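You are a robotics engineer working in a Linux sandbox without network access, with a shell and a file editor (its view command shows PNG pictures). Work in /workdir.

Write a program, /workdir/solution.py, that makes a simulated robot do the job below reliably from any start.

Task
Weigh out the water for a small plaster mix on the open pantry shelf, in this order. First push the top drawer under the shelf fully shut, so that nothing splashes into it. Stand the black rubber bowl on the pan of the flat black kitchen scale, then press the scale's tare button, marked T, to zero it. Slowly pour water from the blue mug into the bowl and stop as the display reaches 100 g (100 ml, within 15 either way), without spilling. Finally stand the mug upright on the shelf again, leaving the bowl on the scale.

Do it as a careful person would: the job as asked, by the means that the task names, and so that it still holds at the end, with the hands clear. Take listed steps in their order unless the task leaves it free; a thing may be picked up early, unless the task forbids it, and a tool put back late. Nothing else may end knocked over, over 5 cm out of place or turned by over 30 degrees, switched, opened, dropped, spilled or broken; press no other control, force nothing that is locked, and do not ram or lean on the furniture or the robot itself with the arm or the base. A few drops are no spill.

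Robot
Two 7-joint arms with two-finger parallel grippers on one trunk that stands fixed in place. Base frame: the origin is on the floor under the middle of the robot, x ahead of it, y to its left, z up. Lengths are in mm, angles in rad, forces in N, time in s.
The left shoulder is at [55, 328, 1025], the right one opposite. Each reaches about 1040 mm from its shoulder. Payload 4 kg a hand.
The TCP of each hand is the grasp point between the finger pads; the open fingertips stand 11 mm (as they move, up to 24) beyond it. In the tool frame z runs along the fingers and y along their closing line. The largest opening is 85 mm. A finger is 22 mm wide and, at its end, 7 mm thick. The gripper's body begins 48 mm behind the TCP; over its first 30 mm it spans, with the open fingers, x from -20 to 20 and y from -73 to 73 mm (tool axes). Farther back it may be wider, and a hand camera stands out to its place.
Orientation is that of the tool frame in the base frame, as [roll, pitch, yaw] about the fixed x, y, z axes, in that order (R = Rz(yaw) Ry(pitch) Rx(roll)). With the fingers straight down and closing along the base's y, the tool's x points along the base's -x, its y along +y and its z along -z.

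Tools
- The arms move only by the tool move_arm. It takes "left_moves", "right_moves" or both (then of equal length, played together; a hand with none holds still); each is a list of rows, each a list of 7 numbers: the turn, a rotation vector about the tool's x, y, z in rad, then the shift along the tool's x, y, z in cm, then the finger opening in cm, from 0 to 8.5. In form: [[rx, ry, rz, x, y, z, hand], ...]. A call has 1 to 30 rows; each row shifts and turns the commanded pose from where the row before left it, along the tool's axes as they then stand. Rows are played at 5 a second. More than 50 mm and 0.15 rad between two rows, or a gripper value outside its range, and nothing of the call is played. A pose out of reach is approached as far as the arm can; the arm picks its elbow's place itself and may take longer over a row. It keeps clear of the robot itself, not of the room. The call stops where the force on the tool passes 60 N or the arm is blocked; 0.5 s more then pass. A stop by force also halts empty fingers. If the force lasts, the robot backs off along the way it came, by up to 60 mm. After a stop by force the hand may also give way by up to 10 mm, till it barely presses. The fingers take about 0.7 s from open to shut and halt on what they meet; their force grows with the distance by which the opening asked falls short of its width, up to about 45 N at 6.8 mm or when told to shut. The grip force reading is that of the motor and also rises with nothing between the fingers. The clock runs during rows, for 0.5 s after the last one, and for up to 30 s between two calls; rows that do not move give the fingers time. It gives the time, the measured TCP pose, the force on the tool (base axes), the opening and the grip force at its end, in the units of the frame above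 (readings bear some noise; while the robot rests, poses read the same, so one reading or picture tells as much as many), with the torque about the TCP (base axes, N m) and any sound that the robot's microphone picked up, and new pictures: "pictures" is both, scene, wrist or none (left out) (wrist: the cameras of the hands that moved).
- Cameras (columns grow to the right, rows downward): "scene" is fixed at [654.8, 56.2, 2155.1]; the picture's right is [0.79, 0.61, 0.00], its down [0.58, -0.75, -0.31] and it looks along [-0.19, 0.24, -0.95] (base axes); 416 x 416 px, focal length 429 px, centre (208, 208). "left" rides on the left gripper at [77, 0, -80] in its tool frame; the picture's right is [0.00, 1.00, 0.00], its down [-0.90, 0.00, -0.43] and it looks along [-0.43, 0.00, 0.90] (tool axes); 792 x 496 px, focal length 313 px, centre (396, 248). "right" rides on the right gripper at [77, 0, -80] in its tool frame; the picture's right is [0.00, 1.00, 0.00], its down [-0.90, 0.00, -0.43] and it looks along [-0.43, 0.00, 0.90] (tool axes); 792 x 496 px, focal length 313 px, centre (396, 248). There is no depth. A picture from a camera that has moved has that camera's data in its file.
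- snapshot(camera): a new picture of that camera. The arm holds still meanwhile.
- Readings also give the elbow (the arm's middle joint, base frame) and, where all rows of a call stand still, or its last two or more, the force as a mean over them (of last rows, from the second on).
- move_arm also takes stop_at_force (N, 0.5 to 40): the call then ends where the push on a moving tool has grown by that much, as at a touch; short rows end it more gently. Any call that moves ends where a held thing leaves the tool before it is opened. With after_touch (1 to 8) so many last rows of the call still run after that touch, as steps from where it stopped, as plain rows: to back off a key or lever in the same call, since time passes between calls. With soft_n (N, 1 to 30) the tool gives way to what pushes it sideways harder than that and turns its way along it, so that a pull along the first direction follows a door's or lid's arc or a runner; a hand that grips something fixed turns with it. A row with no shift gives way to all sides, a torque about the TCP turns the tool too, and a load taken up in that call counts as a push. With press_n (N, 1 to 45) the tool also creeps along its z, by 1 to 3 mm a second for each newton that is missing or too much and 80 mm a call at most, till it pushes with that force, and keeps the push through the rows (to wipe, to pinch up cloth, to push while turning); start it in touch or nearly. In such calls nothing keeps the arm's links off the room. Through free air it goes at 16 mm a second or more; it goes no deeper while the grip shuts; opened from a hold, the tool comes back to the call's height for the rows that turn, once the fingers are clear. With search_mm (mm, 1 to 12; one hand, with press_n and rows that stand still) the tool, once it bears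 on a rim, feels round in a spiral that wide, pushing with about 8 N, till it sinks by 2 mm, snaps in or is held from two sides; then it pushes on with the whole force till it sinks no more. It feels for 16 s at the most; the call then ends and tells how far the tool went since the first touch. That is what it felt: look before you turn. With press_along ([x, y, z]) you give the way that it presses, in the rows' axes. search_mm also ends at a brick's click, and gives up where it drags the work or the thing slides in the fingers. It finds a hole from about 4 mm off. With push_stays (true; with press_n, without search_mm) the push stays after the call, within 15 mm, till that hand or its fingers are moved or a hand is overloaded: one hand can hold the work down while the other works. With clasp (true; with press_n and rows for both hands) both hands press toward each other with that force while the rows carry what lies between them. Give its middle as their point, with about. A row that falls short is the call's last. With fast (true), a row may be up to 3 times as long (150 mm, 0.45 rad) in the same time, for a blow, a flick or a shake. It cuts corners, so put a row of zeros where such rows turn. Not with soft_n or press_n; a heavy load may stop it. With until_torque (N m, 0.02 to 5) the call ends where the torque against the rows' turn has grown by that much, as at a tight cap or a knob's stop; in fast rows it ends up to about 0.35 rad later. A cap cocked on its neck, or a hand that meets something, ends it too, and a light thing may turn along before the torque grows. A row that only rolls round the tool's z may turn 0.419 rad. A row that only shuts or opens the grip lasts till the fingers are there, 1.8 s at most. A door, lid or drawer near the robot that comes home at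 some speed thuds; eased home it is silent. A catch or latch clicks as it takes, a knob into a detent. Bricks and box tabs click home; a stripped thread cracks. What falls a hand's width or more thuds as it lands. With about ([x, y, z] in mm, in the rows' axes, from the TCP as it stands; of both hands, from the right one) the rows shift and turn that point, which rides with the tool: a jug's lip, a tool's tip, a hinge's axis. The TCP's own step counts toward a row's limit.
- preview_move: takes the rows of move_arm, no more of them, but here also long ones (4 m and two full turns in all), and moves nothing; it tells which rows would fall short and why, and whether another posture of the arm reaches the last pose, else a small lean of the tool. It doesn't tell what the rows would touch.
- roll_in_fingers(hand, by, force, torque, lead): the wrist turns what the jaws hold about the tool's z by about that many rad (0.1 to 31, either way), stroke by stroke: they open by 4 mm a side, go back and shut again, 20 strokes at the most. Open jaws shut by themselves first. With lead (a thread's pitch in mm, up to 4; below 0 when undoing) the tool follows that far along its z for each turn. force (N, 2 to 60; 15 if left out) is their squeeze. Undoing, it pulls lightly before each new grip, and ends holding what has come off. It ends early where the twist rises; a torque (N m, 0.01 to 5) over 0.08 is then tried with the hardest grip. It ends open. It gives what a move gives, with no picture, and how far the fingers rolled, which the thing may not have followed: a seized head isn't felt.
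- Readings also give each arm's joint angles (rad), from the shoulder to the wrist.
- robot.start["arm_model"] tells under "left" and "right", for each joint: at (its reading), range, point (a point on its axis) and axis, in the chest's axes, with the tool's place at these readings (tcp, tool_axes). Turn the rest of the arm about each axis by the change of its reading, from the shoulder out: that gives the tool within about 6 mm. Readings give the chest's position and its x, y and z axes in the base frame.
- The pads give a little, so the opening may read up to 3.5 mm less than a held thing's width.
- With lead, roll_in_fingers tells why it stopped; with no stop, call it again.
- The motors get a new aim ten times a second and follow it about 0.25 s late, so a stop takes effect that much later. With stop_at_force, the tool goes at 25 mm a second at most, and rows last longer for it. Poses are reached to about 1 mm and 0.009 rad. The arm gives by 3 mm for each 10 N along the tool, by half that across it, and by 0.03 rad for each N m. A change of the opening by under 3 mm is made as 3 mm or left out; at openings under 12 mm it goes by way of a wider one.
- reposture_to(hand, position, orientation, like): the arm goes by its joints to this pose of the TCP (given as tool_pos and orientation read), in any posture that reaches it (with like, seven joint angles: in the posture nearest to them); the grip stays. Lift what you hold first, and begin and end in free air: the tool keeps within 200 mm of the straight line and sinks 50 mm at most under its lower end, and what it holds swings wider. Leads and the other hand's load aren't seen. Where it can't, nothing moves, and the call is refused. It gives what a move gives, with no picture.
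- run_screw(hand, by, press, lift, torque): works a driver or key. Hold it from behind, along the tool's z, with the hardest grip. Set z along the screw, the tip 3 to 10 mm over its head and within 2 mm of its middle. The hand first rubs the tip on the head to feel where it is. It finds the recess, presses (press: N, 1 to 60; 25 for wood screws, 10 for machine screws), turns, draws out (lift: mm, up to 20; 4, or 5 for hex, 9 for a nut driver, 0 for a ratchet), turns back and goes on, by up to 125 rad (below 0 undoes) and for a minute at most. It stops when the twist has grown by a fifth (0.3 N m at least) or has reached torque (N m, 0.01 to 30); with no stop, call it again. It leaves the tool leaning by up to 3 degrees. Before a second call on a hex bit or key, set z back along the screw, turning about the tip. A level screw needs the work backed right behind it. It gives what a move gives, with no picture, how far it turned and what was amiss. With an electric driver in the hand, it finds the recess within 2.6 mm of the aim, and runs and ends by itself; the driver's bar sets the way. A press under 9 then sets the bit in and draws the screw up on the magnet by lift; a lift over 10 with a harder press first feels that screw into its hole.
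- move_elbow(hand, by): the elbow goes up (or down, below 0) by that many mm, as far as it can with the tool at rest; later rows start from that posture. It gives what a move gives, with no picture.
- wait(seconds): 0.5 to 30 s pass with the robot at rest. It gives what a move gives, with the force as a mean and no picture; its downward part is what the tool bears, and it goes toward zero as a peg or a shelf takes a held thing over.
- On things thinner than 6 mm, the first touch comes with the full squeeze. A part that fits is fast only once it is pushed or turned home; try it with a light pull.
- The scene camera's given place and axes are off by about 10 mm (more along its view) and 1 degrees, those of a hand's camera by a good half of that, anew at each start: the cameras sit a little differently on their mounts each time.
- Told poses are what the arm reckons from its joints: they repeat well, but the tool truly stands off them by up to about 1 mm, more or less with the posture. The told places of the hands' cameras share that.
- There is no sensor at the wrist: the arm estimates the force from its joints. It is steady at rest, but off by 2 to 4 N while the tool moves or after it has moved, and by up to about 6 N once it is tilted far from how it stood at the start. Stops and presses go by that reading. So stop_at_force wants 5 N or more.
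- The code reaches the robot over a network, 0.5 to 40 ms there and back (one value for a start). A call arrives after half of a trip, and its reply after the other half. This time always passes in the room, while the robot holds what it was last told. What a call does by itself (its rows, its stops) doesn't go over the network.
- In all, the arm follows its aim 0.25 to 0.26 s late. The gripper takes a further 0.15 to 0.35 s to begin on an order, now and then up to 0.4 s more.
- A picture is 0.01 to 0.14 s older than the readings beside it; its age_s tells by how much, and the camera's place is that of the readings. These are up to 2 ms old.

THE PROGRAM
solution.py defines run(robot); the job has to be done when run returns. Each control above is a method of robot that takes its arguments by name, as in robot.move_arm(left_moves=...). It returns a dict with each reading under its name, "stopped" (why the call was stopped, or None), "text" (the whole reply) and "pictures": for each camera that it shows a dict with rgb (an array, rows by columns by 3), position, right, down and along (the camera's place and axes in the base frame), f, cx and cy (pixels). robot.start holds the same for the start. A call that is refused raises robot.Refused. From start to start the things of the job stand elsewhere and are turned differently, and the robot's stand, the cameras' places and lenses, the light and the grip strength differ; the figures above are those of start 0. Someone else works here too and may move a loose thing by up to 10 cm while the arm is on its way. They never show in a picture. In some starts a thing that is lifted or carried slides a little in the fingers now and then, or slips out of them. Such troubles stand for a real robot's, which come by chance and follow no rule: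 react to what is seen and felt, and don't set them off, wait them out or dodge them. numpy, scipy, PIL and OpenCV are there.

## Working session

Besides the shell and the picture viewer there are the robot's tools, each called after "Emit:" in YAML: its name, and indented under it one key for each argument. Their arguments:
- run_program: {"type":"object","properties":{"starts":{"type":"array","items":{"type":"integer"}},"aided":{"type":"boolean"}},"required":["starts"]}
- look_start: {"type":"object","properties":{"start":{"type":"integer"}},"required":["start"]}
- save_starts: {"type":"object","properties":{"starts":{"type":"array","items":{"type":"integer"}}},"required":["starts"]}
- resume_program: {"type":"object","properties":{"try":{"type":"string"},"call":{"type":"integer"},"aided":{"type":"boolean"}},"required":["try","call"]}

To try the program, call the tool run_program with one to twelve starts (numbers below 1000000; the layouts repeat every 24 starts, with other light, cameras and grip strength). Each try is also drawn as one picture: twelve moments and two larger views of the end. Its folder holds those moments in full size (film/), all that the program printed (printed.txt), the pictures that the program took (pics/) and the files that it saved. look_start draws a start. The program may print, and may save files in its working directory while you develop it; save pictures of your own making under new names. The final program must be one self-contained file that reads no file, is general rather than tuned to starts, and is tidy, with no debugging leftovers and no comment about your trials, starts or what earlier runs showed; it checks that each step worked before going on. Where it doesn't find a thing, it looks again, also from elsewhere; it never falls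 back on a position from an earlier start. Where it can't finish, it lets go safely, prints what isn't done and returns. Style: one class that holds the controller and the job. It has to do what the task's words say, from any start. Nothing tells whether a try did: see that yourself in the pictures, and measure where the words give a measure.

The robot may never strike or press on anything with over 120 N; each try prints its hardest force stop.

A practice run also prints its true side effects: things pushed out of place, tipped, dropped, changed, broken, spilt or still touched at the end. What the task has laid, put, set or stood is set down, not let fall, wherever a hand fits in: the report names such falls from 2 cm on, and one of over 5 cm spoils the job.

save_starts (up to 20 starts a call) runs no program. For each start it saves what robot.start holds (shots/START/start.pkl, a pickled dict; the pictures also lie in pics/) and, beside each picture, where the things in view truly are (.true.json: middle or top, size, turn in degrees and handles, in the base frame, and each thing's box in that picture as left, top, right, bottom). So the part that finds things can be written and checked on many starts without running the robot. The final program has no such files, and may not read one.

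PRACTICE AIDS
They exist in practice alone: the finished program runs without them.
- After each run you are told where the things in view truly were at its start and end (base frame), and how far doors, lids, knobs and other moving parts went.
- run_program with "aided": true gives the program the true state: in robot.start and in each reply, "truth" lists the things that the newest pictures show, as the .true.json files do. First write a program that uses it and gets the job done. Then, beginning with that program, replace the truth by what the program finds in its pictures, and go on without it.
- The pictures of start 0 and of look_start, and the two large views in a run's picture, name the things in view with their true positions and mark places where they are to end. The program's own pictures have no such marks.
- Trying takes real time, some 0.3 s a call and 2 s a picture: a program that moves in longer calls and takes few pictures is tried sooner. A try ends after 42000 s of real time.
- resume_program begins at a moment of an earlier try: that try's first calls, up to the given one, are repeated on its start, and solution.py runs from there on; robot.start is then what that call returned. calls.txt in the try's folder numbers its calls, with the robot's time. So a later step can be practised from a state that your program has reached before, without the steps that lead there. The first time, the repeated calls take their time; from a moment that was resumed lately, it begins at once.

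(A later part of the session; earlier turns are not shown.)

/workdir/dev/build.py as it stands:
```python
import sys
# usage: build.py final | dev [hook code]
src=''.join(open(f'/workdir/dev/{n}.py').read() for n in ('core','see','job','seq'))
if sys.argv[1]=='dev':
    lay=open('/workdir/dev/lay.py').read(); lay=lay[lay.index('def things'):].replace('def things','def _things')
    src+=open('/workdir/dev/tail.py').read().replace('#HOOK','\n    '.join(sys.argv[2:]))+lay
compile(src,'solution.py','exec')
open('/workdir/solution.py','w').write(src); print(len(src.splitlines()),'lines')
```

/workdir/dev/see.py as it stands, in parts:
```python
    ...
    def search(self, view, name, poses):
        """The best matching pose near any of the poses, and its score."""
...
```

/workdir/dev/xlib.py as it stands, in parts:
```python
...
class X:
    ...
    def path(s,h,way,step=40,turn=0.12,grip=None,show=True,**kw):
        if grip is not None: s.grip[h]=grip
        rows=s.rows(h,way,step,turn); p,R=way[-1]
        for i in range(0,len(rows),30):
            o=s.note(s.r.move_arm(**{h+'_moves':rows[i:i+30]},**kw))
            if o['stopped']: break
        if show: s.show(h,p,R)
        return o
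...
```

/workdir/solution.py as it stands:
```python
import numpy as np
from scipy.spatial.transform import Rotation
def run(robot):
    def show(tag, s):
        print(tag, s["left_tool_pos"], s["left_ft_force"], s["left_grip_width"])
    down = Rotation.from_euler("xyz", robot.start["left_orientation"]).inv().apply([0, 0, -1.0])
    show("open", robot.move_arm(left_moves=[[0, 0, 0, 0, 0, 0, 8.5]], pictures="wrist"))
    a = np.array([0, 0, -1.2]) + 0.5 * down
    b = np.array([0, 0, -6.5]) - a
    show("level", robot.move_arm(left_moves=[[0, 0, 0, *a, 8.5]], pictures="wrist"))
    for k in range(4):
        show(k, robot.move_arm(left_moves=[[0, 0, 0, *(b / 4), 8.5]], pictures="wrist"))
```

```bash
cd /workdir; python3 - <<'E'
import glob,re,os,numpy as np
n=0
for d in sorted(glob.glob('runs/0[12]*_start*')):
    f=d+'/log.txt' if os.path.exists(d+'/log.txt') else d+'/printed.txt'
    if not os.path.exists(f): continue
    last={}; held=None; step=''; out=[]; seen=0
    for l in open(f):
        if '==' in l and 'survey' not in l: step=l.split('==')[1].strip()
        m=re.search(r'grip \w+ ([\d\.]+)',l)
        if m and 1<float(m[1])<82: last.pop('mug' if float(m[1])>60 or step=='pour' else 'bowl',None)
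        m=re.search(r'v\d+ (\w+) (mug|bowl|scale) True .*?q\S+ \[([-\d\. ]+)\]',l)
        if m:
            seen=1; p=np.array(m[3].split(),float)
            if m[2] in last and np.linalg.norm(p-last[m[2]])>24: out.append(f'{m[2]}@{step}:{np.linalg.norm(p-last[m[2]]):.0f}')
            last[m[2]]=p
    n+=seen
    if out: print(d[5:],out)
print(n)
E
```

```text
012_start0 ['bowl@place_bowl:26', 'bowl@place_bowl:27', 'bowl@tare:39', 'bowl@place_bowl:32', 'bowl@place_bowl:42', 'bowl@place_bowl:43', 'bowl@place_bowl:38', 'bowl@place_bowl:41', 'bowl@place_bowl:31', 'bowl@place_bowl:48', 'bowl@place_bowl:48', 'bowl@place_bowl:44']
013_start10 ['bowl@pour:31']
013_start4 ['scale@pour:146', 'scale@put_back:146', 'scale@pour:164', 'scale@put_back:164', 'scale@pour:159', 'scale@put_back:159']
013_start6 ['bowl@pour:37']
023_start30 ['bowl@place_bowl:72']
024_start55 ['bowl@put_back:36', 'bowl@place_bowl:35']
024_start56 ['bowl@pour:35']
024_start67 ['bowl@place_bowl:60']
025_start73 ['bowl@tare:30']
025_start77 ['bowl@tare:35', 'bowl@pour:107', 'bowl@put_back:115', 'bowl@pour:95', 'bowl@put_back:98', 'bowl@pour:91', 'bowl@put_back:95']
025_start81 ['bowl@tare:30']
025_start84 ['bowl@place_bowl:75']
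025_start89 ['bowl@tare:29']
58
```

```bash
cd /workdir; for s in 025_start73 025_start81 025_start89 024_start56; do echo "#### $s"; sed -n '/== tare/,/== pour/p' runs/$s/log.txt | grep -v "bay\|mug True" | cut -c1-140 | head -18; done; grep -B6 -A3 "bowl True" runs/024_start56/log.txt | sed -n '/== pour/,$p' | cut -c1-150 | head -20; sed -n '/== put_back/,$p' runs/024_start55/log.txt | grep -v gauge | cut -c1-150 | head -20
```

```text
#### 025_start73
[  242|129.3] == tare
[  242|129.3] PLAN tare_ways left 1.5 [ 141.6 -179.4   37.4] veer 0 dip 35 []
[  259|140.3]   grip left 0.0 34.6
[  262|141.3]   v14 left scale True (0.22, 0.22) q0.18 [ 88.9 -85.4   0. ] 
[  262|141.3]   v14 left bowl True (0.78, 0.78, 'E', 0.94) q0.63 [ 90.5 -64.2  18. ] 
[  262|141.3] PLAN tare_ways left 1.2 [ 137.5 -183.    37.4] veer 0 dip 35 []
[  275|147.0]   feel left 12 False [ 137.  -183.    56.3] to go 0.5 F [1.2, 0.2, 1.1] []
[  279|148.0]   v15 left scale True (0.28, 0.2) q0.18 [ 88.9 -76.8   0. ] 
[  279|148.0]   v15 left bowl True (0.78, 0.35, 'E', 0.77) q0.61 [ 90.5 -94.7  18. ] 
[  298|159.5] == survey
[  300|159.5]   v16 scene scale True (0.93, 0.94) q0.75 [ 88.9 -76.8   0. ] 
[  300|159.5]   v16 scene bowl True (0.7, 0.64, 'E', 0.75) q0.42 [ 90.5 -94.7  18. ] 
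[  300|159.5] == place_bowl
[  301|159.5] PLAN bowl_ways left 3.9 [ 141.5 -124.6   72.1] veer 9 dip 30 []
[  322|172.1]   v17 left bowl True (0.62, 0.63, 'E', 0.68) q0.57 [ 90.5 -94.7  18. ] 
[  322|172.1] PLAN bowl_ways left 3.6 [ 141.5 -124.6   72.1] veer 9 dip 30 []
[  327|176.4]   feel left 12 False [ 136.  -143.1  106.4] to go 1.0 F [0.0, 0.3, 0.2] []
[  330|177.4]   v18 left bowl True (0.63, 0.65, 'E', 0.71) q0.59 [ 91.8 -91.8  18. ] 
#### 025_start81
[  249|134.6] == tare
[  249|134.6] PLAN tare_ways right 1.0 [ 245.2 -175.2   40.7] veer 0 dip 55 []
[  262|142.8]   grip right 0.0 20.1
[  265|143.8]   v14 right scale True (0.65, 0.65) q0.57 [190. -84.   0.] 
[  265|143.8]   v14 right bowl True (0.68, 0.82, 'E', 0.95) q0.78 [188.2 -68.6  18. ] 
[  265|143.8] PLAN tare_ways right 0.9 [ 246.5 -175.3   40.7] veer 0 dip 55 []
[  274|149.3]   feel right 12 False [ 246.9 -176.1   60.2] to go 1.1 F [0.4, 2.7, 3.1] []
[  277|150.3]   v15 right scale True (0.53, 0.52) q0.46 [190.3 -83.3   0. ] 
[  277|150.3]   v15 right bowl True (0.48, 0.33, 'E', 0.66) q0.17 [184.4 -98.3  18. ] 
[  292|159.3] == survey
[  293|159.3]   v16 scene scale True (0.85, 0.76) q0.62 [190.3 -83.3   0. ] 
[  294|159.3]   v16 scene bowl True (0.67, 0.63, 'E', 0.8) q0.45 [184.4 -98.3  18. ] 
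[  294|159.3] == place_bowl
[  294|159.3] PLAN bowl_ways right 1.4 [ 243.5 -102.    75. ] veer 4 dip 59 []
[  311|170.8]   v17 right scale True (0.5, 0.5) q0.4 [190.3 -83.3   0. ] 
[  311|170.8]   v17 right bowl True (0.72, 0.72, 'E', 0.72) q0.45 [184.4 -98.3  18. ] 
[  312|170.8] PLAN bowl_ways right 1.2 [ 135.4 -131.6   75. ] veer -4 dip 59 []
[  320|175.9]   feel right 12 False [ 138.7 -141.9  117.6] to go 0.6 F [0.2, 0.6, 1.6] []
#### 025_start89
[  259|141.6] == tare
[  259|141.6] PLAN tare_ways right 1.0 [  56.7 -221.2   40.7] veer 0 dip 55 []
[  270|149.9]   grip right 0.0 24.8
[  272|150.9]   v14 right scale True (0.65, 0.64) q0.57 [  -0.9 -130.3    0. ] 
[  272|150.9]   v14 right bowl True (0.73, 0.74, 'E', 0.92) q0.74 [   0.8 -117.4   18. ] 
[  272|150.9] PLAN tare_ways right 0.9 [  56.7 -221.2   40.7] veer 0 dip 55 []
[  282|156.2]   feel right 12 False [  56.8 -220.9   59.8] to go 0.4 F [-0.1, 0.6, -0.3] []
[  284|157.2]   v15 right scale True (0.56, 0.55) q0.5 [  -1.8 -131.1    0. ] 
[  284|157.2]   v15 right bowl True (0.56, 0.39, 'E', 0.61) q0.17 [   4.3 -146.1   18. ] 
[  299|167.1] == survey
[  301|167.1]   v16 scene scale True (0.68, 0.66) q0.53 [  -1.8 -131.1    0. ] 
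[  302|167.1]   v16 scene bowl True (0.78, 0.77, 'E', 0.92) q0.39 [   4.3 -146.1   18. ] 
[  302|167.1] == place_bowl
[  302|167.1] PLAN bowl_ways right 1.3 [  62.8 -137.2   75. ] veer 4 dip 59 []
[  317|176.6]   v17 right bowl True (0.67, 0.66, 'E', 0.62) q0.24 [   4.3 -146.1   18. ] 
[  317|176.6] PLAN bowl_ways right 1.2 [  58.5 -122.4   75. ] veer 19 dip 59 []
[  323|181.0]   feel right 12 False [  66.1 -131.3  117.8] to go 0.4 F [1.1, 1.3, -1.2] []
[  326|182.0]   v18 right bowl True (0.7, 0.69, 'E', 0.6) q0.67 [   3.3 -145.2   18. ] 
#### 024_start56
[  173|143.1] == tare
[  174|143.1] PLAN tare_ways right 1.2 [ 197.9 -171.2   41.3] veer 0 dip 65 []
[  187|156.5]   grip right 0.0 21.2
[  190|157.5]   v14 right scale True (0.65, 0.64) q0.57 [144.9 -82.9   0. ] err [-1.7 -1.7  0. ] 0.1deg
[  190|157.5]   v14 right bowl True (0.64, 0.65) q0.33 [152.8 -67.9  18. ] err [-0.9 -2.6  0. ]
[  190|157.5] PLAN tare_ways right 1.0 [ 203.1 -173.5   40.7] veer 15 dip 55 []
[  199|164.7]   feel right 12 False [ 202.9 -173.9   58.4] to go 1.4 F [0.7, -2.2, 1.1] []
[  203|165.7]   v15 right scale True (0.49, 0.49) q0.49 [145.1 -82.8   0. ] err [-1.5 -1.6  0. ] 0.1deg
[  210|169.9]   feel right 8 True [ 203.1 -173.7   46.1] to go 7.8 F [0.2, -1.5, 2.3] ['heard: click']
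[  217|175.5]   v16 right scale True (0.76, 0.76) q0.56 [145.1 -82.8   0. ] err [-1.5 -1.6  0. ] 0.1deg
[  217|175.5]   v16 READ 0 (0.98,) 
[  223|181.5] == survey
[  225|181.5]   v17 scene scale True (1.0, 1.0) q0.92 [145.1 -82.8   0. ] err [-1.5 -1.6  0. ] 0.1deg
[  225|181.5]   v17 scene bowl True (0.6, 0.49) q0.35 [152.8 -67.9  18. ] err [12.1 24.4  0. ]
[  225|181.5] == pour
[  225|181.5] == pour
[  226|181.5] PLAN watch_ways right 4.9 [ 271.2 -317.6  179.7] veer 22 dip 30 [20054]
[  226|181.5] PLAN pour_ways left 13.8 [-190.4  101.7   70. ] veer -6 dip 40 [-60, -16]
--
[  247|200.8]   v19 left mug True (0.71, 0.71) q0.78 [-186.6   96.7    0. ] err [-0.1 -1.2  0. ] 1.6deg
[  247|200.8]   bay 0.31 err [1.7 2.8 0. ] 0.2deg
[  251|206.0]   feel left 10 False [-186.3   97.1   69.6] to go 0.7 F [-0.3, 1.1, -1.0] []
[  254|207.8]   grip left 77.5 26.0
[  254|207.8] PLAN watch_ways right 4.0 [ 228.9 -236.6  154. ] veer 36 dip 30 [16043]
[  281|225.2]   v20 right scale True (0.73, 0.73) q0.49 [132.8 -81.6   0. ] err [-1.5 -1.6  0. ] 0.1deg
[  281|225.2]   v20 right bowl True (0.73, 0.25) q0.96 [128.9 -93.7  18. ] err [ 0.6 -2.8  0. ]
[  281|225.2]   bay 0.38 err [ 7.4 -3.5  0. ] 0.2deg
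[  282|225.2]   v20 READ 0 (0.98,) tilt 0.0
[  282|225.2] SETBACK in ['g']
--
[  294|234.6]   v21 left mug True (0.7, 0.69) q0.54 [-186.3   97.1    0. ] err [ 0.1 -0.5  0. ] 1.6deg
[  295|234.6]   bay 0.36 err [2.8 2.8 0. ] 0.2deg
[  309|250.4] == survey
[  310|250.4]   v22 scene bay (0.84,) 0.81 [-4.2 -1.8 -1.3 -0.   0.2  0.2]
[  311|250.4]   v22 scene mug True (0.57, 0.57) q0.6 [-186.3   97.1    0. ] err [ 0.1 -0.5  0. ] 1.6deg
[ 3524|251.1] == put_back
[ 3832|274.2]   feel left 6 True [-410.1  -11.6   59.6] to go 31.6 F [2.9, -0.6, -1.3] []
[ 3847|279.2]   v57 left mug True (0.71, 0.71) q0.64 [-410.2  -11.4    0. ] err [-1.6  2.1  0. ] -3.3deg
[ 3847|279.2]   bay 0.39 err [-0.3  3.8  0. ] 0.3deg
[ 3883|295.7] == survey
[ 3884|295.7]   v58 scene bay (0.7,) 0.67 [ 0.5 -0.3  1.   0.1 -0.2  0.2]
[ 3885|295.7]   v58 scene mug True (0.68, 0.68) q0.47 [-410.2  -11.4    0. ] err [-1.6  2.1  0. ] -3.3deg
[ 3885|295.7]   v58 scene scale True (0.9, 0.9) q0.74 [ 29.8 -85.7   0. ] err [-2.1  1.2  0. ] 0.2deg
[ 3886|295.7]   v58 scene bowl True (0.72, 0.51) q0.54 [ 62.8 -62.2  18. ] err [33.7  8.   0. ]
[ 3886|295.7] == place_bowl
[ 3886|295.7] PLAN bowl_ways left 1.7 [  3.8 -56.6  74.2] veer 1 dip 49 []
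[ 3910|306.6]   v59 left bowl True (0.6, 0.23) q0.46 [ 28.9 -68.8  18. ] err [-0.1  1.2  0. ]
[ 3910|306.6]   bay 0.09 err [-0.3  3.8  0. ] 0.3deg
[ 3910|306.6] PLAN bowl_ways left 1.5 [ 81.1 -96.7  74.2] veer 14 dip 49 []
[ 3918|311.3]   feel left 12 False [  76.8 -110.1  114.3] to go 1.2 F [0.5, -0.4, 1.1] []
[ 3922|312.3]   v60 left bowl True (0.52, 0.55) q0.58 [ 28.2 -70.5  18. ] err [-0.8 -0.5  0. ]
[ 3922|312.3]   bay 0.1 err [-0.3  3.8  0. ] 0.3deg
[ 3937|321.4] == survey
[ 3938|321.4]   v61 scene bay (0.7,) 0.67 [-0.6  3.7  0.5 -0.  -0.1  0.3]
[ 3939|321.4]   v61 scene mug True (0.68, 0.67) q0.51 [-410.2  -11.4    0. ] err [-1.6  2.1  0. ] -3.3deg
```

```bash
cd /workdir; awk 'length>120{print FILENAME": "FNR}' dev/core.py dev/see.py dev/job.py dev/seq.py; python3 dev/build.py dev
```

```text
1589 lines
```

Emit:
run_program:
  starts: [96,100,101,102,104,106,108,111,114,115,116,118]

```text
start 96: the program ran to its end; ended at 121 s after 61 calls; force stops 0; side effects: none; picture: runs/029_start96/film.png
truly, at the start (base frame, mm): top pantry drawer middle [532.0, 483.0, 805.0], slid to 100.0 (shut 0.0, open 430.0); rubber bowl middle [841.0, 180.0, 1064.0], turned 175.0 degrees; kitchen scale pan top [606.0, 424.0, 1052.0], turned -45.0 degrees; kitchen scale tare button middle [571.0, 311.0, 1053.0], slid to -0.0 (shut 0.0, open 2.0); mug middle [346.0, 488.0, 1081.0], turned 157.0 degrees; pantry shelf top [577.0, 548.0, 1034.0], turned -45.0 degrees; kitchen scale middle [593.0, 411.0, 1043.0], turned -45.0 degrees
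truly, at the end (base frame, mm): top pantry drawer middle [603.0, 554.0, 805.0], slid to -0.0 (shut 0.0, open 430.0); rubber bowl middle [841.0, 180.0, 1064.0], turned 175.0 degrees; kitchen scale pan top [606.0, 424.0, 1052.0], turned -45.0 degrees; kitchen scale tare button middle [571.0, 311.0, 1053.0], slid to -0.0 (shut 0.0, open 2.0); mug middle [346.0, 488.0, 1081.0], turned 157.0 degrees; pantry shelf top [577.0, 548.0, 1034.0], turned -45.0 degrees; kitchen scale middle [593.0, 411.0, 1043.0], turned -45.0 degrees
truly, parts that move: top pantry drawer slides from 0 (shut) to 430 (open) mm: 100 at the start, -0 to 100 on the way, -0 at the end; kitchen scale tare button slides from 0 (shut) to 2 (open) mm: -0 at the start, -0 to -0 on the way, -0 at the end
setback: no way to the bowl
setback: no way to the bowl
setback: no way to the bowl
setback: no way to the bowl
setback: no way to the bowl
setback: no way to the bowl
setback: no way to the bowl
setback: no way to the bowl
setback: no way to the bowl
setback: no way to the bowl
setback: no way to the bowl
setback: no way to the bowl
setback: no way to the bowl
setback: no way to the bowl
setback: no way to the bowl
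not done: stand the bowl on the scale
not done: tare the scale
not done: pour 100 g of water
the display last showed 0 g

start 100: the program ran to its end; ended at 326 s after 210 calls; force stops 0; side effects: none; picture: runs/029_start100/film.png
truly, at the start (base frame, mm): top pantry drawer middle [718.0, 65.0, 805.0], slid to 100.0 (shut 0.0, open 430.0); rubber bowl middle [775.0, -295.0, 1064.0], turned -156.0 degrees; kitchen scale pan top [728.0, -115.0, 1052.0], turned -90.0 degrees; mug middle [683.0, 153.0, 1081.0], turned -168.0 degrees; pantry shelf top [796.0, 79.0, 1034.0], turned -90.0 degrees; kitchen scale middle [710.0, -115.0, 1043.0], turned -90.0 degrees
truly, at the end (base frame, mm): rubber bowl middle [726.0, -112.0, 1082.0], turned -125.0 degrees; kitchen scale pan top [728.0, -115.0, 1052.0], turned -90.0 degrees; kitchen scale tare button middle [624.0, -170.0, 1053.0], slid to -0.0 (shut 0.0, open 2.0); mug middle [685.0, 154.0, 1081.0], turned -167.0 degrees; pantry shelf top [796.0, 79.0, 1034.0], turned -90.0 degrees
truly, parts that move: top pantry drawer slides from 0 (shut) to 430 (open) mm: 100 at the start, -0 to 100 on the way, -0 at the end; kitchen scale tare button slides from 0 (shut) to 2 (open) mm: -0 at the start, -0 to 1.3 on the way, -0 at the end
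the display last showed 97 g

start 101: the program ran to its end; ended at 326 s after 212 calls; force stops 0; side effects: none; picture: runs/029_start101/film.png
truly, at the start (base frame, mm): top pantry drawer middle [718.0, 15.0, 805.0], slid to 100.0 (shut 0.0, open 430.0); rubber bowl middle [784.0, -47.0, 1064.0], turned -169.0 degrees; kitchen scale pan top [728.0, 149.0, 1052.0], turned -90.0 degrees; mug middle [791.0, 441.0, 1081.0], turned -50.0 degrees; pantry shelf top [796.0, 29.0, 1034.0], turned -90.0 degrees; kitchen scale middle [710.0, 149.0, 1043.0], turned -90.0 degrees
truly, at the end (base frame, mm): rubber bowl middle [728.0, 148.0, 1082.0], turned -169.0 degrees; kitchen scale pan top [728.0, 149.0, 1052.0], turned -90.0 degrees; mug middle [793.0, 443.0, 1081.0], turned -43.0 degrees; pantry shelf top [796.0, 29.0, 1034.0], turned -90.0 degrees
truly, parts that move: top pantry drawer slides from 0 (shut) to 430 (open) mm: 100 at the start, 0 to 100 on the way, -0 at the end; kitchen scale tare button slides from 0 (shut) to 2 (open) mm: -0 at the start, -0 to 2 on the way, -0 at the end
the display last showed 99 g

start 102: the program ran to its end; ended at 325 s after 210 calls; force stops 0; side effects: none; picture: runs/029_start102/film.png
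truly, at the start (base frame, mm): top pantry drawer middle [718.0, 15.0, 805.0], slid to 100.0 (shut 0.0, open 430.0); rubber bowl middle [721.0, -205.0, 1064.0], turned -171.0 degrees; kitchen scale pan top [858.0, 30.0, 1052.0], turned -90.0 degrees; kitchen scale tare button middle [754.0, -25.0, 1053.0], slid to -0.0 (shut 0.0, open 2.0); mug middle [955.0, 212.0, 1081.0], turned -79.0 degrees; pantry shelf top [796.0, 29.0, 1034.0], turned -90.0 degrees
truly, at the end (base frame, mm): top pantry drawer middle [818.0, 15.0, 805.0], slid to -0.0 (shut 0.0, open 430.0); rubber bowl middle [855.0, 30.0, 1082.0], turned -153.0 degrees; kitchen scale pan top [858.0, 30.0, 1052.0], turned -90.0 degrees; kitchen scale tare button middle [754.0, -25.0, 1053.0], slid to -0.0 (shut 0.0, open 2.0); mug middle [959.0, 212.0, 1081.0], turned -77.0 degrees; pantry shelf top [796.0, 29.0, 1034.0], turned -90.0 degrees
truly, parts that move: top pantry drawer slides from 0 (shut) to 430 (open) mm: 100 at the start, -0 to 100 on the way, -0 at the end; kitchen scale tare button slides from 0 (shut) to 2 (open) mm: -0 at the start, -0 to 2 on the way, -0 at the end
the display last showed 99 g

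start 104: the program ran to its end; ended at 316 s after 208 calls; force stops 0; side effects: none; picture: runs/029_start104/film.png
truly, at the start (base frame, mm): top pantry drawer middle [718.0, 65.0, 805.0], slid to 100.0 (shut 0.0, open 430.0); rubber bowl middle [905.0, -253.0, 1064.0], turned -78.0 degrees; kitchen scale pan top [728.0, -64.0, 1052.0], turned -90.0 degrees; kitchen scale tare button middle [624.0, -119.0, 1053.0], slid to -0.0 (shut 0.0, open 2.0); mug middle [878.0, 275.0, 1081.0], turned 142.0 degrees; pantry shelf top [796.0, 79.0, 1034.0], turned -90.0 degrees; kitchen scale middle [710.0, -64.0, 1043.0], turned -90.0 degrees
truly, at the end (base frame, mm): rubber bowl middle [727.0, -64.0, 1082.0], turned -45.0 degrees; kitchen scale pan top [728.0, -64.0, 1052.0], turned -90.0 degrees; kitchen scale tare button middle [624.0, -119.0, 1053.0], slid to -0.0 (shut 0.0, open 2.0); mug middle [879.0, 275.0, 1081.0], turned 142.0 degrees; pantry shelf top [796.0, 79.0, 1034.0], turned -90.0 degrees
truly, parts that move: top pantry drawer slides from 0 (shut) to 430 (open) mm: 100 at the start, -0 to 100 on the way, -0 at the end; kitchen scale tare button slides from 0 (shut) to 2 (open) mm: -0 at the start, -0 to 0.9 on the way, -0 at the end
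the display last showed 99 g

start 106: the program ran to its end; ended at 389 s after 246 calls; force stops 0; side effects: none; picture: runs/029_start106/film.png
truly, at the start (base frame, mm): top pantry drawer middle [718.0, 15.0, 805.0], slid to 100.0 (shut 0.0, open 430.0); rubber bowl middle [614.0, -283.0, 1064.0], turned -75.0 degrees; kitchen scale pan top [829.0, 30.0, 1052.0], turned -90.0 degrees; mug middle [799.0, 426.0, 1081.0], turned -153.0 degrees; pantry shelf top [796.0, 29.0, 1034.0], turned -90.0 degrees
truly, at the end (base frame, mm): rubber bowl middle [829.0, 29.0, 1082.0], turned -49.0 degrees; kitchen scale pan top [829.0, 30.0, 1052.0], turned -90.0 degrees; kitchen scale tare button middle [725.0, -25.0, 1053.0], slid to -0.0 (shut 0.0, open 2.0); mug middle [659.0, 274.0, 1081.0], turned -109.0 degrees; pantry shelf top [796.0, 29.0, 1034.0], turned -90.0 degrees
truly, parts that move: top pantry drawer slides from 0 (shut) to 430 (open) mm: 100 at the start, -0 to 100 on the way, -0 at the end; kitchen scale tare button slides from 0 (shut) to 2 (open) mm: -0 at the start, -0 to 2 on the way, -0 at the end
the display last showed 97 g

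start 108: the program ran to its end; ended at 333 s after 210 calls; force stops 0; side effects: none; picture: runs/029_start108/film.png
truly, at the start (base frame, mm): top pantry drawer middle [768.0, -35.0, 805.0], slid to 100.0 (shut 0.0, open 430.0); rubber bowl middle [779.0, -268.0, 1064.0], turned -80.0 degrees; kitchen scale pan top [778.0, 142.0, 1052.0], turned -90.0 degrees; mug middle [911.0, 423.0, 1081.0], turned 112.0 degrees; pantry shelf top [846.0, -21.0, 1034.0], turned -90.0 degrees; kitchen scale middle [760.0, 142.0, 1043.0], turned -90.0 degrees
truly, at the end (base frame, mm): top pantry drawer middle [868.0, -35.0, 805.0], slid to -0.0 (shut 0.0, open 430.0); rubber bowl middle [777.0, 143.0, 1082.0], turned -80.0 degrees; kitchen scale pan top [778.0, 142.0, 1052.0], turned -90.0 degrees; mug middle [897.0, 419.0, 1081.0], turned 124.0 degrees; pantry shelf top [846.0, -21.0, 1034.0], turned -90.0 degrees
truly, parts that move: top pantry drawer slides from 0 (shut) to 430 (open) mm: 100 at the start, -0 to 100 on the way, -0 at the end; kitchen scale tare button slides from 0 (shut) to 2 (open) mm: -0 at the start, -0 to 2 on the way, -0 at the end
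the display last showed 96 g

start 111: the program ran to its end; ended at 295 s after 203 calls; force stops 0; side effects: none; picture: runs/029_start111/film.png
truly, at the start (base frame, mm): top pantry drawer middle [554.0, -532.0, 805.0], slid to 100.0 (shut 0.0, open 430.0); rubber bowl middle [571.0, -844.0, 1064.0], turned -69.0 degrees; kitchen scale pan top [701.0, -658.0, 1052.0], turned -135.0 degrees; mug middle [817.0, -499.0, 1081.0], turned 122.0 degrees; pantry shelf top [619.0, -577.0, 1034.0], turned -135.0 degrees; hinge plate middle [522.0, -539.0, 769.0], turned 101.0 degrees; kitchen scale middle [688.0, -646.0, 1043.0], turned -135.0 degrees
truly, at the end (base frame, mm): rubber bowl middle [697.0, -654.0, 1082.0], turned -39.0 degrees; kitchen scale pan top [701.0, -658.0, 1052.0], turned -135.0 degrees; kitchen scale tare button middle [588.0, -624.0, 1053.0], slid to -0.0 (shut 0.0, open 2.0); mug middle [818.0, -501.0, 1081.0], turned 122.0 degrees; pantry shelf top [619.0, -577.0, 1034.0], turned -135.0 degrees; kitchen scale middle [688.0, -646.0, 1043.0], turned -135.0 degrees
truly, parts that move: top pantry drawer slides from 0 (shut) to 430 (open) mm: 100 at the start, -0 to 100 on the way, -0 at the end; kitchen scale tare button slides from 0 (shut) to 2 (open) mm: -0 at the start, -0 to 0.9 on the way, -0 at the end
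the display last showed 100 g

start 114: the program ran to its end; ended at 315 s after 206 calls; force stops 0; side effects: none; picture: runs/029_start114/film.png
truly, at the start (base frame, mm): top pantry drawer middle [718.0, -35.0, 805.0], slid to 100.0 (shut 0.0, open 430.0); rubber bowl middle [721.0, -200.0, 1064.0], turned -100.0 degrees; kitchen scale pan top [728.0, 69.0, 1052.0], turned -90.0 degrees; mug middle [794.0, 405.0, 1081.0], turned -117.0 degrees; pantry shelf top [796.0, -21.0, 1034.0], turned -90.0 degrees; kitchen scale middle [710.0, 69.0, 1043.0], turned -90.0 degrees
truly, at the end (base frame, mm): rubber bowl middle [727.0, 68.0, 1082.0], turned -68.0 degrees; kitchen scale pan top [728.0, 69.0, 1052.0], turned -90.0 degrees; mug middle [793.0, 405.0, 1081.0], turned -117.0 degrees; pantry shelf top [796.0, -21.0, 1034.0], turned -90.0 degrees
truly, parts that move: top pantry drawer slides from 0 (shut) to 430 (open) mm: 100 at the start, -0 to 100 on the way, -0 at the end; kitchen scale tare button slides from 0 (shut) to 2 (open) mm: -0 at the start, -0 to 1.6 on the way, -0 at the end
the display last showed 98 g

start 115: the program ran to its end; ended at 303 s after 201 calls; force stops 0; side effects: none; picture: runs/029_start115/film.png
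truly, at the start (base frame, mm): top pantry drawer middle [718.0, 15.0, 805.0], slid to 100.0 (shut 0.0, open 430.0); rubber bowl middle [656.0, -290.0, 1064.0], turned -24.0 degrees; kitchen scale pan top [728.0, -85.0, 1052.0], turned -90.0 degrees; kitchen scale tare button middle [624.0, -140.0, 1053.0], slid to -0.0 (shut 0.0, open 2.0); mug middle [802.0, 190.0, 1081.0], turned -114.0 degrees; pantry shelf top [796.0, 29.0, 1034.0], turned -90.0 degrees; kitchen scale middle [710.0, -85.0, 1043.0], turned -90.0 degrees
truly, at the end (base frame, mm): top pantry drawer middle [818.0, 15.0, 805.0], slid to 0.0 (shut 0.0, open 430.0); rubber bowl middle [727.0, -86.0, 1082.0], turned 21.0 degrees; kitchen scale pan top [728.0, -85.0, 1052.0], turned -90.0 degrees; kitchen scale tare button middle [624.0, -140.0, 1053.0], slid to -0.0 (shut 0.0, open 2.0); mug middle [801.0, 191.0, 1081.0], turned -116.0 degrees; pantry shelf top [796.0, 29.0, 1034.0], turned -90.0 degrees
truly, parts that move: top pantry drawer slides from 0 (shut) to 430 (open) mm: 100 at the start, 0 to 100 on the way, 0 at the end; kitchen scale tare button slides from 0 (shut) to 2 (open) mm: -0 at the start, -0 to 2 on the way, -0 at the end
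the display last showed 96 g

start 116: the program ran to its end; ended at 317 s after 205 calls; force stops 0; side effects: none; picture: runs/029_start116/film.png
truly, at the start (base frame, mm): top pantry drawer middle [768.0, 65.0, 805.0], slid to 100.0 (shut 0.0, open 430.0); rubber bowl middle [815.0, -261.0, 1064.0], turned 27.0 degrees; kitchen scale pan top [778.0, 137.0, 1052.0], turned -90.0 degrees; mug middle [880.0, 466.0, 1081.0], turned 152.0 degrees; pantry shelf top [846.0, 79.0, 1034.0], turned -90.0 degrees; kitchen scale middle [760.0, 137.0, 1043.0], turned -90.0 degrees
truly, at the end (base frame, mm): rubber bowl middle [778.0, 135.0, 1082.0], turned 63.0 degrees; kitchen scale pan top [778.0, 137.0, 1052.0], turned -90.0 degrees; mug middle [880.0, 467.0, 1081.0], turned 152.0 degrees; pantry shelf top [846.0, 79.0, 1034.0], turned -90.0 degrees
truly, parts that move: top pantry drawer slides from 0 (shut) to 430 (open) mm: 100 at the start, -0 to 100 on the way, -0 at the end; kitchen scale tare button slides from 0 (shut) to 2 (open) mm: -0 at the start, -0 to 2 on the way, -0 at the end
the display last showed 99 g

start 118: the program ran to its end; ended at 299 s after 199 calls; force stops 0; side effects: none; picture: runs/029_start118/film.png
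truly, at the start (base frame, mm): top pantry drawer middle [718.0, -85.0, 805.0], slid to 100.0 (shut 0.0, open 430.0); rubber bowl middle [694.0, -277.0, 1064.0], turned 177.0 degrees; kitchen scale pan top [635.0, -70.0, 1052.0], turned -90.0 degrees; kitchen scale tare button middle [531.0, -125.0, 1053.0], slid to -0.0 (shut 0.0, open 2.0); mug middle [621.0, 285.0, 1081.0], turned 53.0 degrees; pantry shelf top [796.0, -71.0, 1034.0], turned -90.0 degrees; kitchen scale middle [617.0, -70.0, 1043.0], turned -90.0 degrees
truly, at the end (base frame, mm): top pantry drawer middle [818.0, -85.0, 805.0], slid to -0.0 (shut 0.0, open 430.0); rubber bowl middle [643.0, -73.0, 1082.0], turned 177.0 degrees; kitchen scale pan top [635.0, -70.0, 1052.0], turned -90.0 degrees; mug middle [620.0, 289.0, 1081.0], turned 58.0 degrees; pantry shelf top [796.0, -71.0, 1034.0], turned -90.0 degrees
truly, parts that move: top pantry drawer slides from 0 (shut) to 430 (open) mm: 100 at the start, 0 to 100 on the way, -0 at the end; kitchen scale tare button slides from 0 (shut) to 2 (open) mm: -0 at the start, -0 to 1.4 on the way, -0 at the end
the display last showed 100 g
```

```bash
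cd /workdir; head -48 runs/029_start96/log.txt | cut -c1-160; grep "STRAY\|REFUSED" runs/029_*/log.txt | cut -c1-250
```

```text
[    1|  0.0]   v1 scene bay (0.82,) 0.75 None
[    1|  0.0]   mount left [-1.4  3.5 -1.5] [ 0.1 -0.1 -0.3] 0.78
[    1|  0.0]   mount right [-3.4 -2.8 -5. ] [ 0.3 -0.3 -0.2] 0.69
[   53| 29.7] == measure_bay
[   54| 29.7] PLAN lookout_ways left 1.5 [ -75.  -323.9  292.1] veer 37 dip 33 []
[   74| 41.7] PLAN lookout_ways right 0.8 [  75.  -373.9  292.1] veer -15 dip 33 []
[  100| 57.0]   v4 left bay (0.8,) 0.8 None
[  100| 57.0]   v5 right bay (0.83,) 0.76 None
[  101| 57.0]   v6 scene bay (0.84,) 0.76 None
[  101| 57.0]   v4 rail -344.5
[  101| 57.0]   v5 rail -344.5
[  101| 57.0]   v6 rail -344.5
[  101| 57.0] == survey
[  101| 57.0]   v7 scene bay (0.83,) 0.77 None
[  102| 57.0]   v7 scene mug True (0.26,) q0.11 [-109.7 -200.4    0. ] 
[  103| 57.0]   v7 scene scale True (1.0,) q0.93 [108.4 -84.3   0. ] 
[  103| 57.0]   v7 scene bowl True (1.0, 'E', 1.0) q0.78 [451.2 -71.6   0. ] 
[  103| 57.0] == shut_drawer
[  103| 57.0] PLAN drawer_ways right 1.3 [  60.  -253.3  -76.9] veer -16 dip 25 []
[  111| 57.0]   STRAY right 5.0s [ 0.68 -0.36  0.8   1.88  0.94  0.63 -0.82] -> [ 0.59  0.26  0.35  2.    1.09  0.52 -1.27] got [ 0.62  0.26  0.38  2.    1.08  
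[  131| 72.1]   grip right 0.0 29.5
[  160| 79.7]   feel right 12 True [  60.  -259.   -76.4] to go 43.7 F [1.8, -0.8, -2.0] []
[  188| 92.7] == survey
[  189| 92.7]   v8 scene bay (0.8,) 0.75 None
[  190| 92.7]   v8 scene mug True (0.25, 0.25) q0.11 [-109.6 -199.     0. ] 
[  190| 92.7]   v8 scene scale True (1.0, 1.0) q0.93 [109. -84.   0.] 
[  191| 92.7]   v8 scene bowl True (1.0, 1.0, 'E', 1.0) q0.78 [451.5 -70.7   0. ] 
[  191| 92.7] == place_bowl
[  191| 92.7] PLAN bowl_ways None
[  191| 92.7] SETBACK in ['g']
[  191| 92.7] == survey
[  195| 92.7]   v9 scene bay (0.8,) 0.75 None
[  197| 92.7]   v9 scene mug True (0.25, 0.25) q0.1 [-109.3 -200.1    0. ] 
[  198| 92.7]   v9 scene scale True (1.0, 1.0) q0.93 [109.1 -83.9   0. ] 
[  198| 92.7]   v9 scene bowl True (1.0, 1.0, 'E', 1.0) q0.78 [451.6 -70.3   0. ] 
[  198| 92.7] == place_bowl
[  198| 92.7] PLAN bowl_ways None
[  198| 92.7] SETBACK in ['g']
[  198| 92.7] == survey
[  204| 92.7]   v10 scene bay (0.8,) 0.75 None
[  205| 92.7]   v10 scene mug True (0.27, 0.27) q0.14 [-108.9 -200.5    0. ] 
[  205| 92.7]   v10 scene scale True (1.0, 1.0) q0.94 [109.8 -84.    0. ] 
[  206| 92.7]   v10 scene bowl True (1.0, 1.0, 'E', 1.0) q0.78 [452.5 -69.7   0. ] 
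[  206| 92.7] == place_bowl
[  206| 92.7] PLAN bowl_ways None
[  206| 92.7] SETBACK in ['g']
[  206| 92.7] == survey
[  210| 92.7]   v11 scene bay (0.8,) 0.75 None
runs/029_start100/log.txt:[  113| 58.8]   STRAY right 4.7s [-0.1  -0.29  0.68  1.88  0.72  0.53 -0.64] -> [ 0.49 -0.27  0.34  1.99  0.9   0.99 -0.92] got [ 0.44 -0.27  0.3   1.99  0.88  0.98 -0.92] other [-0.76 -0.39  0.03  1.74  0.01  0.75 -0.  ] ti
runs/029_start100/log.txt:[  290|139.7]   STRAY right 4.9s [-0.45 -0.4   0.18  1.99  0.36  0.53 -0.34] -> [-0.66 -0.67 -0.6   2.02  0.12  0.66 -0.51] got [-0.66 -0.67 -0.61  2.02  0.13  0.65 -0.52] other [-0.76 -0.39  0.03  1.74  0.01  0.75 -0.  ] ti
runs/029_start100/log.txt:[  362|171.9]   STRAY right 2.4s [-0.4  -0.18 -0.61  1.59  0.4   0.84 -0.08] -> [-0.4  -0.59 -0.36  1.75  0.5   0.75  0.07] got [ 0.16 -0.5  -0.25  1.75  0.98  1.03 -0.32] other [-0.76 -0.39  0.03  1.74  0.01  0.75 -0.  ] ti
runs/029_start100/log.txt:[  385|179.1]   STRAY right 6.2s [-0.45 -0.4   0.17  1.99  0.38  0.53 -0.36] -> [ 0.24 -0.47  0.26  1.94  0.45  0.6  -0.71] got [ 0.21 -0.47  0.25  1.94  0.43  0.59 -0.69] other [-0.76 -0.39  0.03  1.74  0.01  0.75 -0.  ] ti
runs/029_start100/log.txt:[ 4402|315.0]   STRAY right 4.8s [ 0.14 -0.13 -0.07  1.36  0.07  0.47  0.06] -> [-0.56 -0.69 -0.34  1.5   0.09  0.31  0.28] got [ 0.3  -0.5  -0.36  1.5   1.48  0.85 -0.63] other [-1.58 -0.23 -0.54  1.6  -0.45  0.73  0.38] ti
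runs/029_start101/log.txt:[  118| 62.1]   STRAY right 5.1s [-0.79 -0.2   0.19  1.87  0.19  0.43 -0.17] -> [-0.15 -0.41  0.05  2.05  0.26  0.25 -0.22] got [-0.16 -0.41  0.04  2.05  0.24  0.26 -0.21] other [-0.1  -0.29  0.67  1.88  0.73  0.53 -0.64] ti
runs/029_start101/log.txt:[  187| 97.6]   REFUSED right [ 0.81  0.04 -0.33  2.04 -1.03 -0.72  0.66] -> [ 0.7  -0.59  0.02  1.98 -0.48  0.03  0.83] other [-0.1  -0.29  0.67  1.88  0.73  0.53 -0.64] it found no way there; nothing moved
runs/029_start101/log.txt:[  215|107.1]   STRAY right 5.2s [-1.66 -0.21 -0.47  1.85 -0.41  0.45  0.36] -> [-1.04 -0.35 -0.32  1.9  -0.79  0.6   0.71] got [-1.03 -0.35 -0.33  1.9  -0.77  0.58  0.69] other [-0.1  -0.29  0.67  1.88  0.73  0.53 -0.64] ti
runs/029_start101/log.txt:[  322|158.4]   STRAY left 4.6s [-0.1  -0.29  0.67  1.88  0.72  0.53 -0.64] -> [ 0.32 -0.28  0.03  1.66  0.27  0.86 -0.17] got [ 0.31 -0.28  0.02  1.66  0.27  0.85 -0.17] other [-0.72 -0.2   0.24  1.87  0.26  0.43 -0.24] tim
runs/029_start101/log.txt:[  404|193.0]   STRAY left 5.8s [-0.89 -0.2   0.11  1.87  0.13  0.42 -0.12] -> [-0.46 -0.55 -0.46  2.17 -0.2   0.82 -0.23] got [-0.45 -0.55 -0.47  2.17 -0.18  0.82 -0.26] other [-0.72 -0.2   0.24  1.87  0.26  0.43 -0.25] tim
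runs/029_start102/log.txt:[  115| 59.3]   STRAY right 5.1s [-0.71 -0.22  0.27  1.88  0.22  0.43 -0.19] -> [-0.09 -0.43  0.12  2.06  0.29  0.26 -0.23] got [-0.1  -0.43  0.11  2.06  0.29  0.25 -0.23] other [-0.67 -0.39  0.07  1.74  0.09  0.75 -0.07] ti
runs/029_start102/log.txt:[  403|186.1]   STRAY left 8.9s [-0.63 -0.2   0.13  1.62  0.07  0.68 -0.05] -> [-0.44 -0.72 -0.49  1.46  0.34  0.12  0.26] got [ 0.9  -0.33 -0.42  1.46  1.95  1.08 -0.46] other [ 0.65 -0.5   0.84  1.9  -1.98 -0.82  2.17] tim
runs/029_start104/log.txt:[  115| 59.7]   STRAY right 5.2s [-0.09 -0.29  0.69  1.87  0.72  0.54 -0.64] -> [ 0.31 -0.35  0.41  2.06  0.11  0.33 -0.5 ] got [ 0.31 -0.35  0.41  2.06  0.12  0.33 -0.51] other [-0.94 -0.21  0.1   1.88  0.06  0.42 -0.04] ti
runs/029_start104/log.txt:[  308|148.9]   STRAY right 4.8s [-0.32 -0.21  0.35  1.87  0.33  0.44 -0.3 ] -> [-0.22 -0.31  0.06  1.78  0.34  0.7  -0.74] got [-0.24 -0.3   0.05  1.78  0.32  0.69 -0.73] other [-0.94 -0.21  0.1   1.88  0.06  0.42 -0.04] ti
runs/029_start104/log.txt:[  399|188.9]   STRAY left 5.4s [-0.94 -0.21  0.1   1.88  0.06  0.42 -0.04] -> [-0.51 -0.33  0.13  2.09  0.18  0.    0.36] got [-0.5  -0.33  0.14  2.09  0.18  0.    0.36] other [-0.98 -0.18 -0.17  1.85 -0.11  0.42  0.09] tim
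runs/029_start106/log.txt:[  113| 59.8]   STRAY right 5.0s [-0.74 -0.22  0.24  1.88  0.21  0.43 -0.18] -> [-0.11 -0.43  0.1   2.06  0.28  0.26 -0.23] got [-0.14 -0.43  0.08  2.06  0.23  0.25 -0.18] other [-0.27 -0.26  0.56  1.88  0.59  0.49 -0.53] ti
runs/029_start106/log.txt:[  405|192.7]   STRAY left 5.5s [-0.9  -0.2   0.1   1.87  0.13  0.41 -0.13] -> [-0.73 -0.3  -0.32  1.86  0.39  0.56 -0.42] got [-0.74 -0.3  -0.32  1.87  0.4   0.55 -0.42] other [ 0.66 -0.5   0.84  1.9  -1.97 -0.83  2.17] tim
runs/029_start106/log.txt:[  522|242.0]   STRAY left 5.1s [-0.11 -0.29  0.66  1.88  0.73  0.53 -0.65] -> [-0.27 -0.26  0.04  1.72  0.65  0.52 -0.28] got [-0.26 -0.26  0.05  1.72  0.66  0.53 -0.28] other [ 0.66 -0.5   0.84  1.9  -1.97 -0.83  2.17] tim
runs/029_start106/log.txt:[  584|272.4]   STRAY right 4.8s [ 0.66 -0.5   0.84  1.9  -1.97 -0.83  2.17] -> [ 0.74 -0.84  0.55  1.85 -1.45 -0.3   1.84] got [-0.04 -0.52  0.57  1.85 -1.72  0.45  1.72] other [-1.14  1.06 -1.49  1.76  0.22  0.31  0.92] ti
runs/029_start108/log.txt:[  110| 56.8]   STRAY left 5.3s [-0.61 -0.21  0.16  1.88  0.09  0.42 -0.07] -> [-0.22 -0.25 -0.19  1.99 -0.45 -0.24 -0.02] got [-0.24 -0.25 -0.21  1.99 -0.47 -0.24 -0.01] other [ 0.43 -0.37  0.81  1.88  0.94  0.64 -0.82] tim
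runs/029_start108/log.txt:[  192| 93.9]   STRAY right 5.2s [ 0.43 -0.36  0.81  1.88  0.94  0.64 -0.82] -> [ 0.28 -0.27  0.03  1.69  0.57  1.02 -0.79] got [ 0.26 -0.27  0.01  1.69  0.56  1.01 -0.78] other [-1.35 -0.21 -0.4   1.86 -0.44  0.46  0.41] ti
runs/029_start108/log.txt:[  312|148.1]   STRAY right 5.0s [ 0.04 -0.25  0.57  1.62  0.46  0.72 -0.37] -> [ 0.21 -0.17 -0.    1.64  0.49  0.54 -0.23] got [ 0.22 -0.17  0.01  1.64  0.5   0.53 -0.24] other [-1.35 -0.21 -0.41  1.86 -0.44  0.46  0.41] ti
runs/029_start108/log.txt:[  402|186.7]   STRAY left 5.7s [-1.35 -0.21 -0.41  1.86 -0.44  0.46  0.41] -> [-0.59 -0.14 -0.16  1.63 -0.06  0.82  0.02] got [-0.62 -0.14 -0.18  1.63 -0.06  0.82  0.01] other [-0.23 -0.22  0.39  1.62  0.3   0.69 -0.24] tim
runs/029_start108/log.txt:[  412|195.1]   STRAY left 2.5s [ 0.09 -0.07  0.02  1.4   0.31  1.18 -0.38] -> [ 0.92  0.    0.34  1.18  0.69  1.55 -0.77] got [ 0.55  0.01 -0.04  1.16  0.69  1.55 -0.77] other [-0.23 -0.22  0.39  1.62  0.3   0.69 -0.25] tim
runs/029_start111/log.txt:[  104| 54.4]   STRAY left 5.8s [ 0.25 -0.25  0.56  1.88  0.59  0.48 -0.53] -> [ 0.44 -0.25  0.09  1.94  0.05 -0.11 -0.3 ] got [ 0.43 -0.25  0.09  1.94  0.05 -0.11 -0.3 ] other [ 0.66 -0.36  0.74  1.63  0.74  0.83 -0.57] tim
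runs/029_start111/log.txt:[  180| 88.4]   STRAY right 4.6s [ 0.66 -0.36  0.74  1.63  0.75  0.83 -0.57] -> [ 1.06 -0.07  1.39  1.56  0.91  0.46 -0.42] got [ 0.96 -0.05  1.31  1.56  0.86  0.44 -0.38] other [-0.87 -0.18 -0.27  1.85 -0.21  0.42  0.18] ti
runs/029_start111/log.txt:[  362|170.1]   STRAY right 4.7s [ 0.6  -0.35  0.72  1.64  0.7   0.81 -0.55] -> [ 0.34 -0.08  0.92  1.59  0.51  0.66 -0.79] got [ 0.31 -0.08  0.89  1.6   0.5   0.66 -0.78] other [-0.87 -0.18 -0.28  1.85 -0.21  0.42  0.18] ti
runs/029_start114/log.txt:[  119| 61.5]   STRAY left 5.1s [-0.06 -0.33  0.69  1.89  0.77  0.55 -0.66] -> [ 0.19 -0.3   0.16  1.97  0.84  0.59 -1.24] got [ 0.13 -0.3   0.11  1.97  0.81  0.57 -1.22] other [-0.19 -0.27  0.61  1.89  0.67  0.5  -0.6 ] tim
runs/029_start114/log.txt:[  196| 97.1]   STRAY right 4.8s [-0.19 -0.27  0.61  1.89  0.67  0.5  -0.6 ] -> [-0.03 -0.25  0.25  1.8   0.92  0.96 -0.58] got [-0.09 -0.25  0.21  1.8   0.91  0.95 -0.57] other [ 0.55 -0.46  0.83  1.9   1.08  0.75 -0.92] ti
runs/029_start114/log.txt:[  318|146.9]   STRAY right 4.6s [-0.5  -0.38  0.13  1.72  0.24  0.77 -0.21] -> [ 0.04 -0.36 -0.01  1.85  0.49  0.42  0.  ] got [ 0.01 -0.36 -0.03  1.85  0.47  0.41  0.02] other [ 0.55 -0.45  0.83  1.9   1.08  0.75 -0.91] ti
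runs/029_start114/log.txt:[  404|182.7]   STRAY left 5.4s [ 0.55 -0.45  0.83  1.9   1.08  0.75 -0.91] -> [ 0.6  -0.34  0.33  1.75  0.85  1.05 -0.78] got [ 0.6  -0.34  0.32  1.75  0.85  1.06 -0.78] other [-0.87 -0.2   0.12  1.87  0.16  0.42 -0.15] tim
runs/029_start115/log.txt:[  122| 61.8]   STRAY right 5.0s [-0.02 -0.34  0.72  1.9   0.81  0.57 -0.7 ] -> [ 0.34 -0.34  0.33  1.95  0.76  0.54 -1.27] got [ 0.29 -0.33  0.3   1.95  0.73  0.53 -1.24] other [-0.66 -0.39  0.07  1.74  0.09  0.75 -0.07] ti
runs/029_start115/log.txt:[  200| 98.1]   STRAY right 5.0s [ 0.16 -0.32  0.67  1.9   0.74  0.54 -0.64] -> [ 0.43 -0.55  0.69  1.73  0.76  1.11 -0.83] got [ 0.38 -0.54  0.68  1.73  0.71  1.08 -0.79] other [-0.66 -0.39  0.07  1.74  0.09  0.75 -0.07] ti
runs/029_start115/log.txt:[  396|180.7]   STRAY left 4.9s [-0.66 -0.39  0.07  1.74  0.09  0.75 -0.07] -> [-0.17 -0.24  0.25  1.61  0.05  1.07 -0.25] got [-0.18 -0.24  0.24  1.62  0.04  1.07 -0.25] other [-0.59 -0.21  0.16  1.88  0.12  0.42 -0.1 ] tim
runs/029_start116/log.txt:[  112| 58.5]   STRAY right 5.0s [-0.27 -0.21  0.39  1.87  0.37  0.45 -0.33] -> [-0.02 -0.29  0.26  1.89  0.19 -0.09 -0.29] got [-0.02 -0.29  0.26  1.89  0.24 -0.09 -0.34] other [-0.02 -0.25  0.56  1.88  0.57  0.48 -0.52] ti
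runs/029_start116/log.txt:[  200| 95.8]   STRAY right 4.9s [ 0.68 -0.48  0.88  1.89 -1.97 -0.81  2.16] -> [ 0.51 -0.43  0.44  1.95 -2.   -0.45  1.59] got [ 0.54 -0.43  0.45  1.95 -1.98 -0.47  1.58] other [-0.02 -0.25  0.56  1.88  0.57  0.48 -0.52] ti
runs/029_start116/log.txt:[  331|152.3]   STRAY left 5.4s [-0.03 -0.25  0.55  1.88  0.57  0.48 -0.52] -> [ 0.42 -0.16 -0.12  1.67  0.13  0.55 -0.41] got [ 0.45 -0.17 -0.1   1.68  0.15  0.55 -0.43] other [-0.09 -0.24  0.51  1.88  0.53  0.47 -0.48] tim
runs/029_start116/log.txt:[  406|186.9]   STRAY left 5.5s [-0.33 -0.21  0.33  1.62  0.23  0.68 -0.19] -> [ 0.06  0.06  0.14  1.51 -0.1   0.49  0.15] got [ 0.02  0.06  0.09  1.51 -0.09  0.49  0.14] other [-0.09 -0.24  0.51  1.88  0.53  0.47 -0.48] tim
runs/029_start118/log.txt:[  112| 58.3]   STRAY left 5.3s [-0.09 -0.32  0.68  1.89  0.74  0.55 -0.65] -> [ 0.1  -0.27  0.09  1.35  1.45  0.42 -1.24] got [ 0.08 -0.27  0.08  1.35  1.43  0.43 -1.22] other [-0.11 -0.31  0.67  1.89  0.72  0.54 -0.62] tim
runs/029_start118/log.txt:[  204| 94.6]   STRAY right 5.6s [-0.12 -0.31  0.66  1.89  0.73  0.54 -0.63] -> [ 0.15 -0.17  0.11  1.77  0.15  0.76 -0.29] got [ 0.15 -0.17  0.11  1.77  0.15  0.76 -0.3 ] other [ 0.75 -0.56  0.85  1.9   1.24  0.91 -1.01] ti
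runs/029_start118/log.txt:[  391|172.0]   STRAY left 8.1s [ 0.75 -0.56  0.85  1.9   1.24  0.91 -1.02] -> [ 0.44 -0.54  0.28  2.12  1.11  1.7  -1.42] got [ 0.38 -0.53  0.25  2.12  1.1   1.66 -1.39] other [-0.48 -0.39  0.03  1.73  0.03  0.76 -0.02] tim
runs/029_start96/log.txt:[  111| 57.0]   STRAY right 5.0s [ 0.68 -0.36  0.8   1.88  0.94  0.63 -0.82] -> [ 0.59  0.26  0.35  2.    1.09  0.52 -1.27] got [ 0.62  0.26  0.38  2.    1.08  0.52 -1.28] other [ 0.39 -0.46  0.41  1.73  0.73  0.92 -0.62] tim
```

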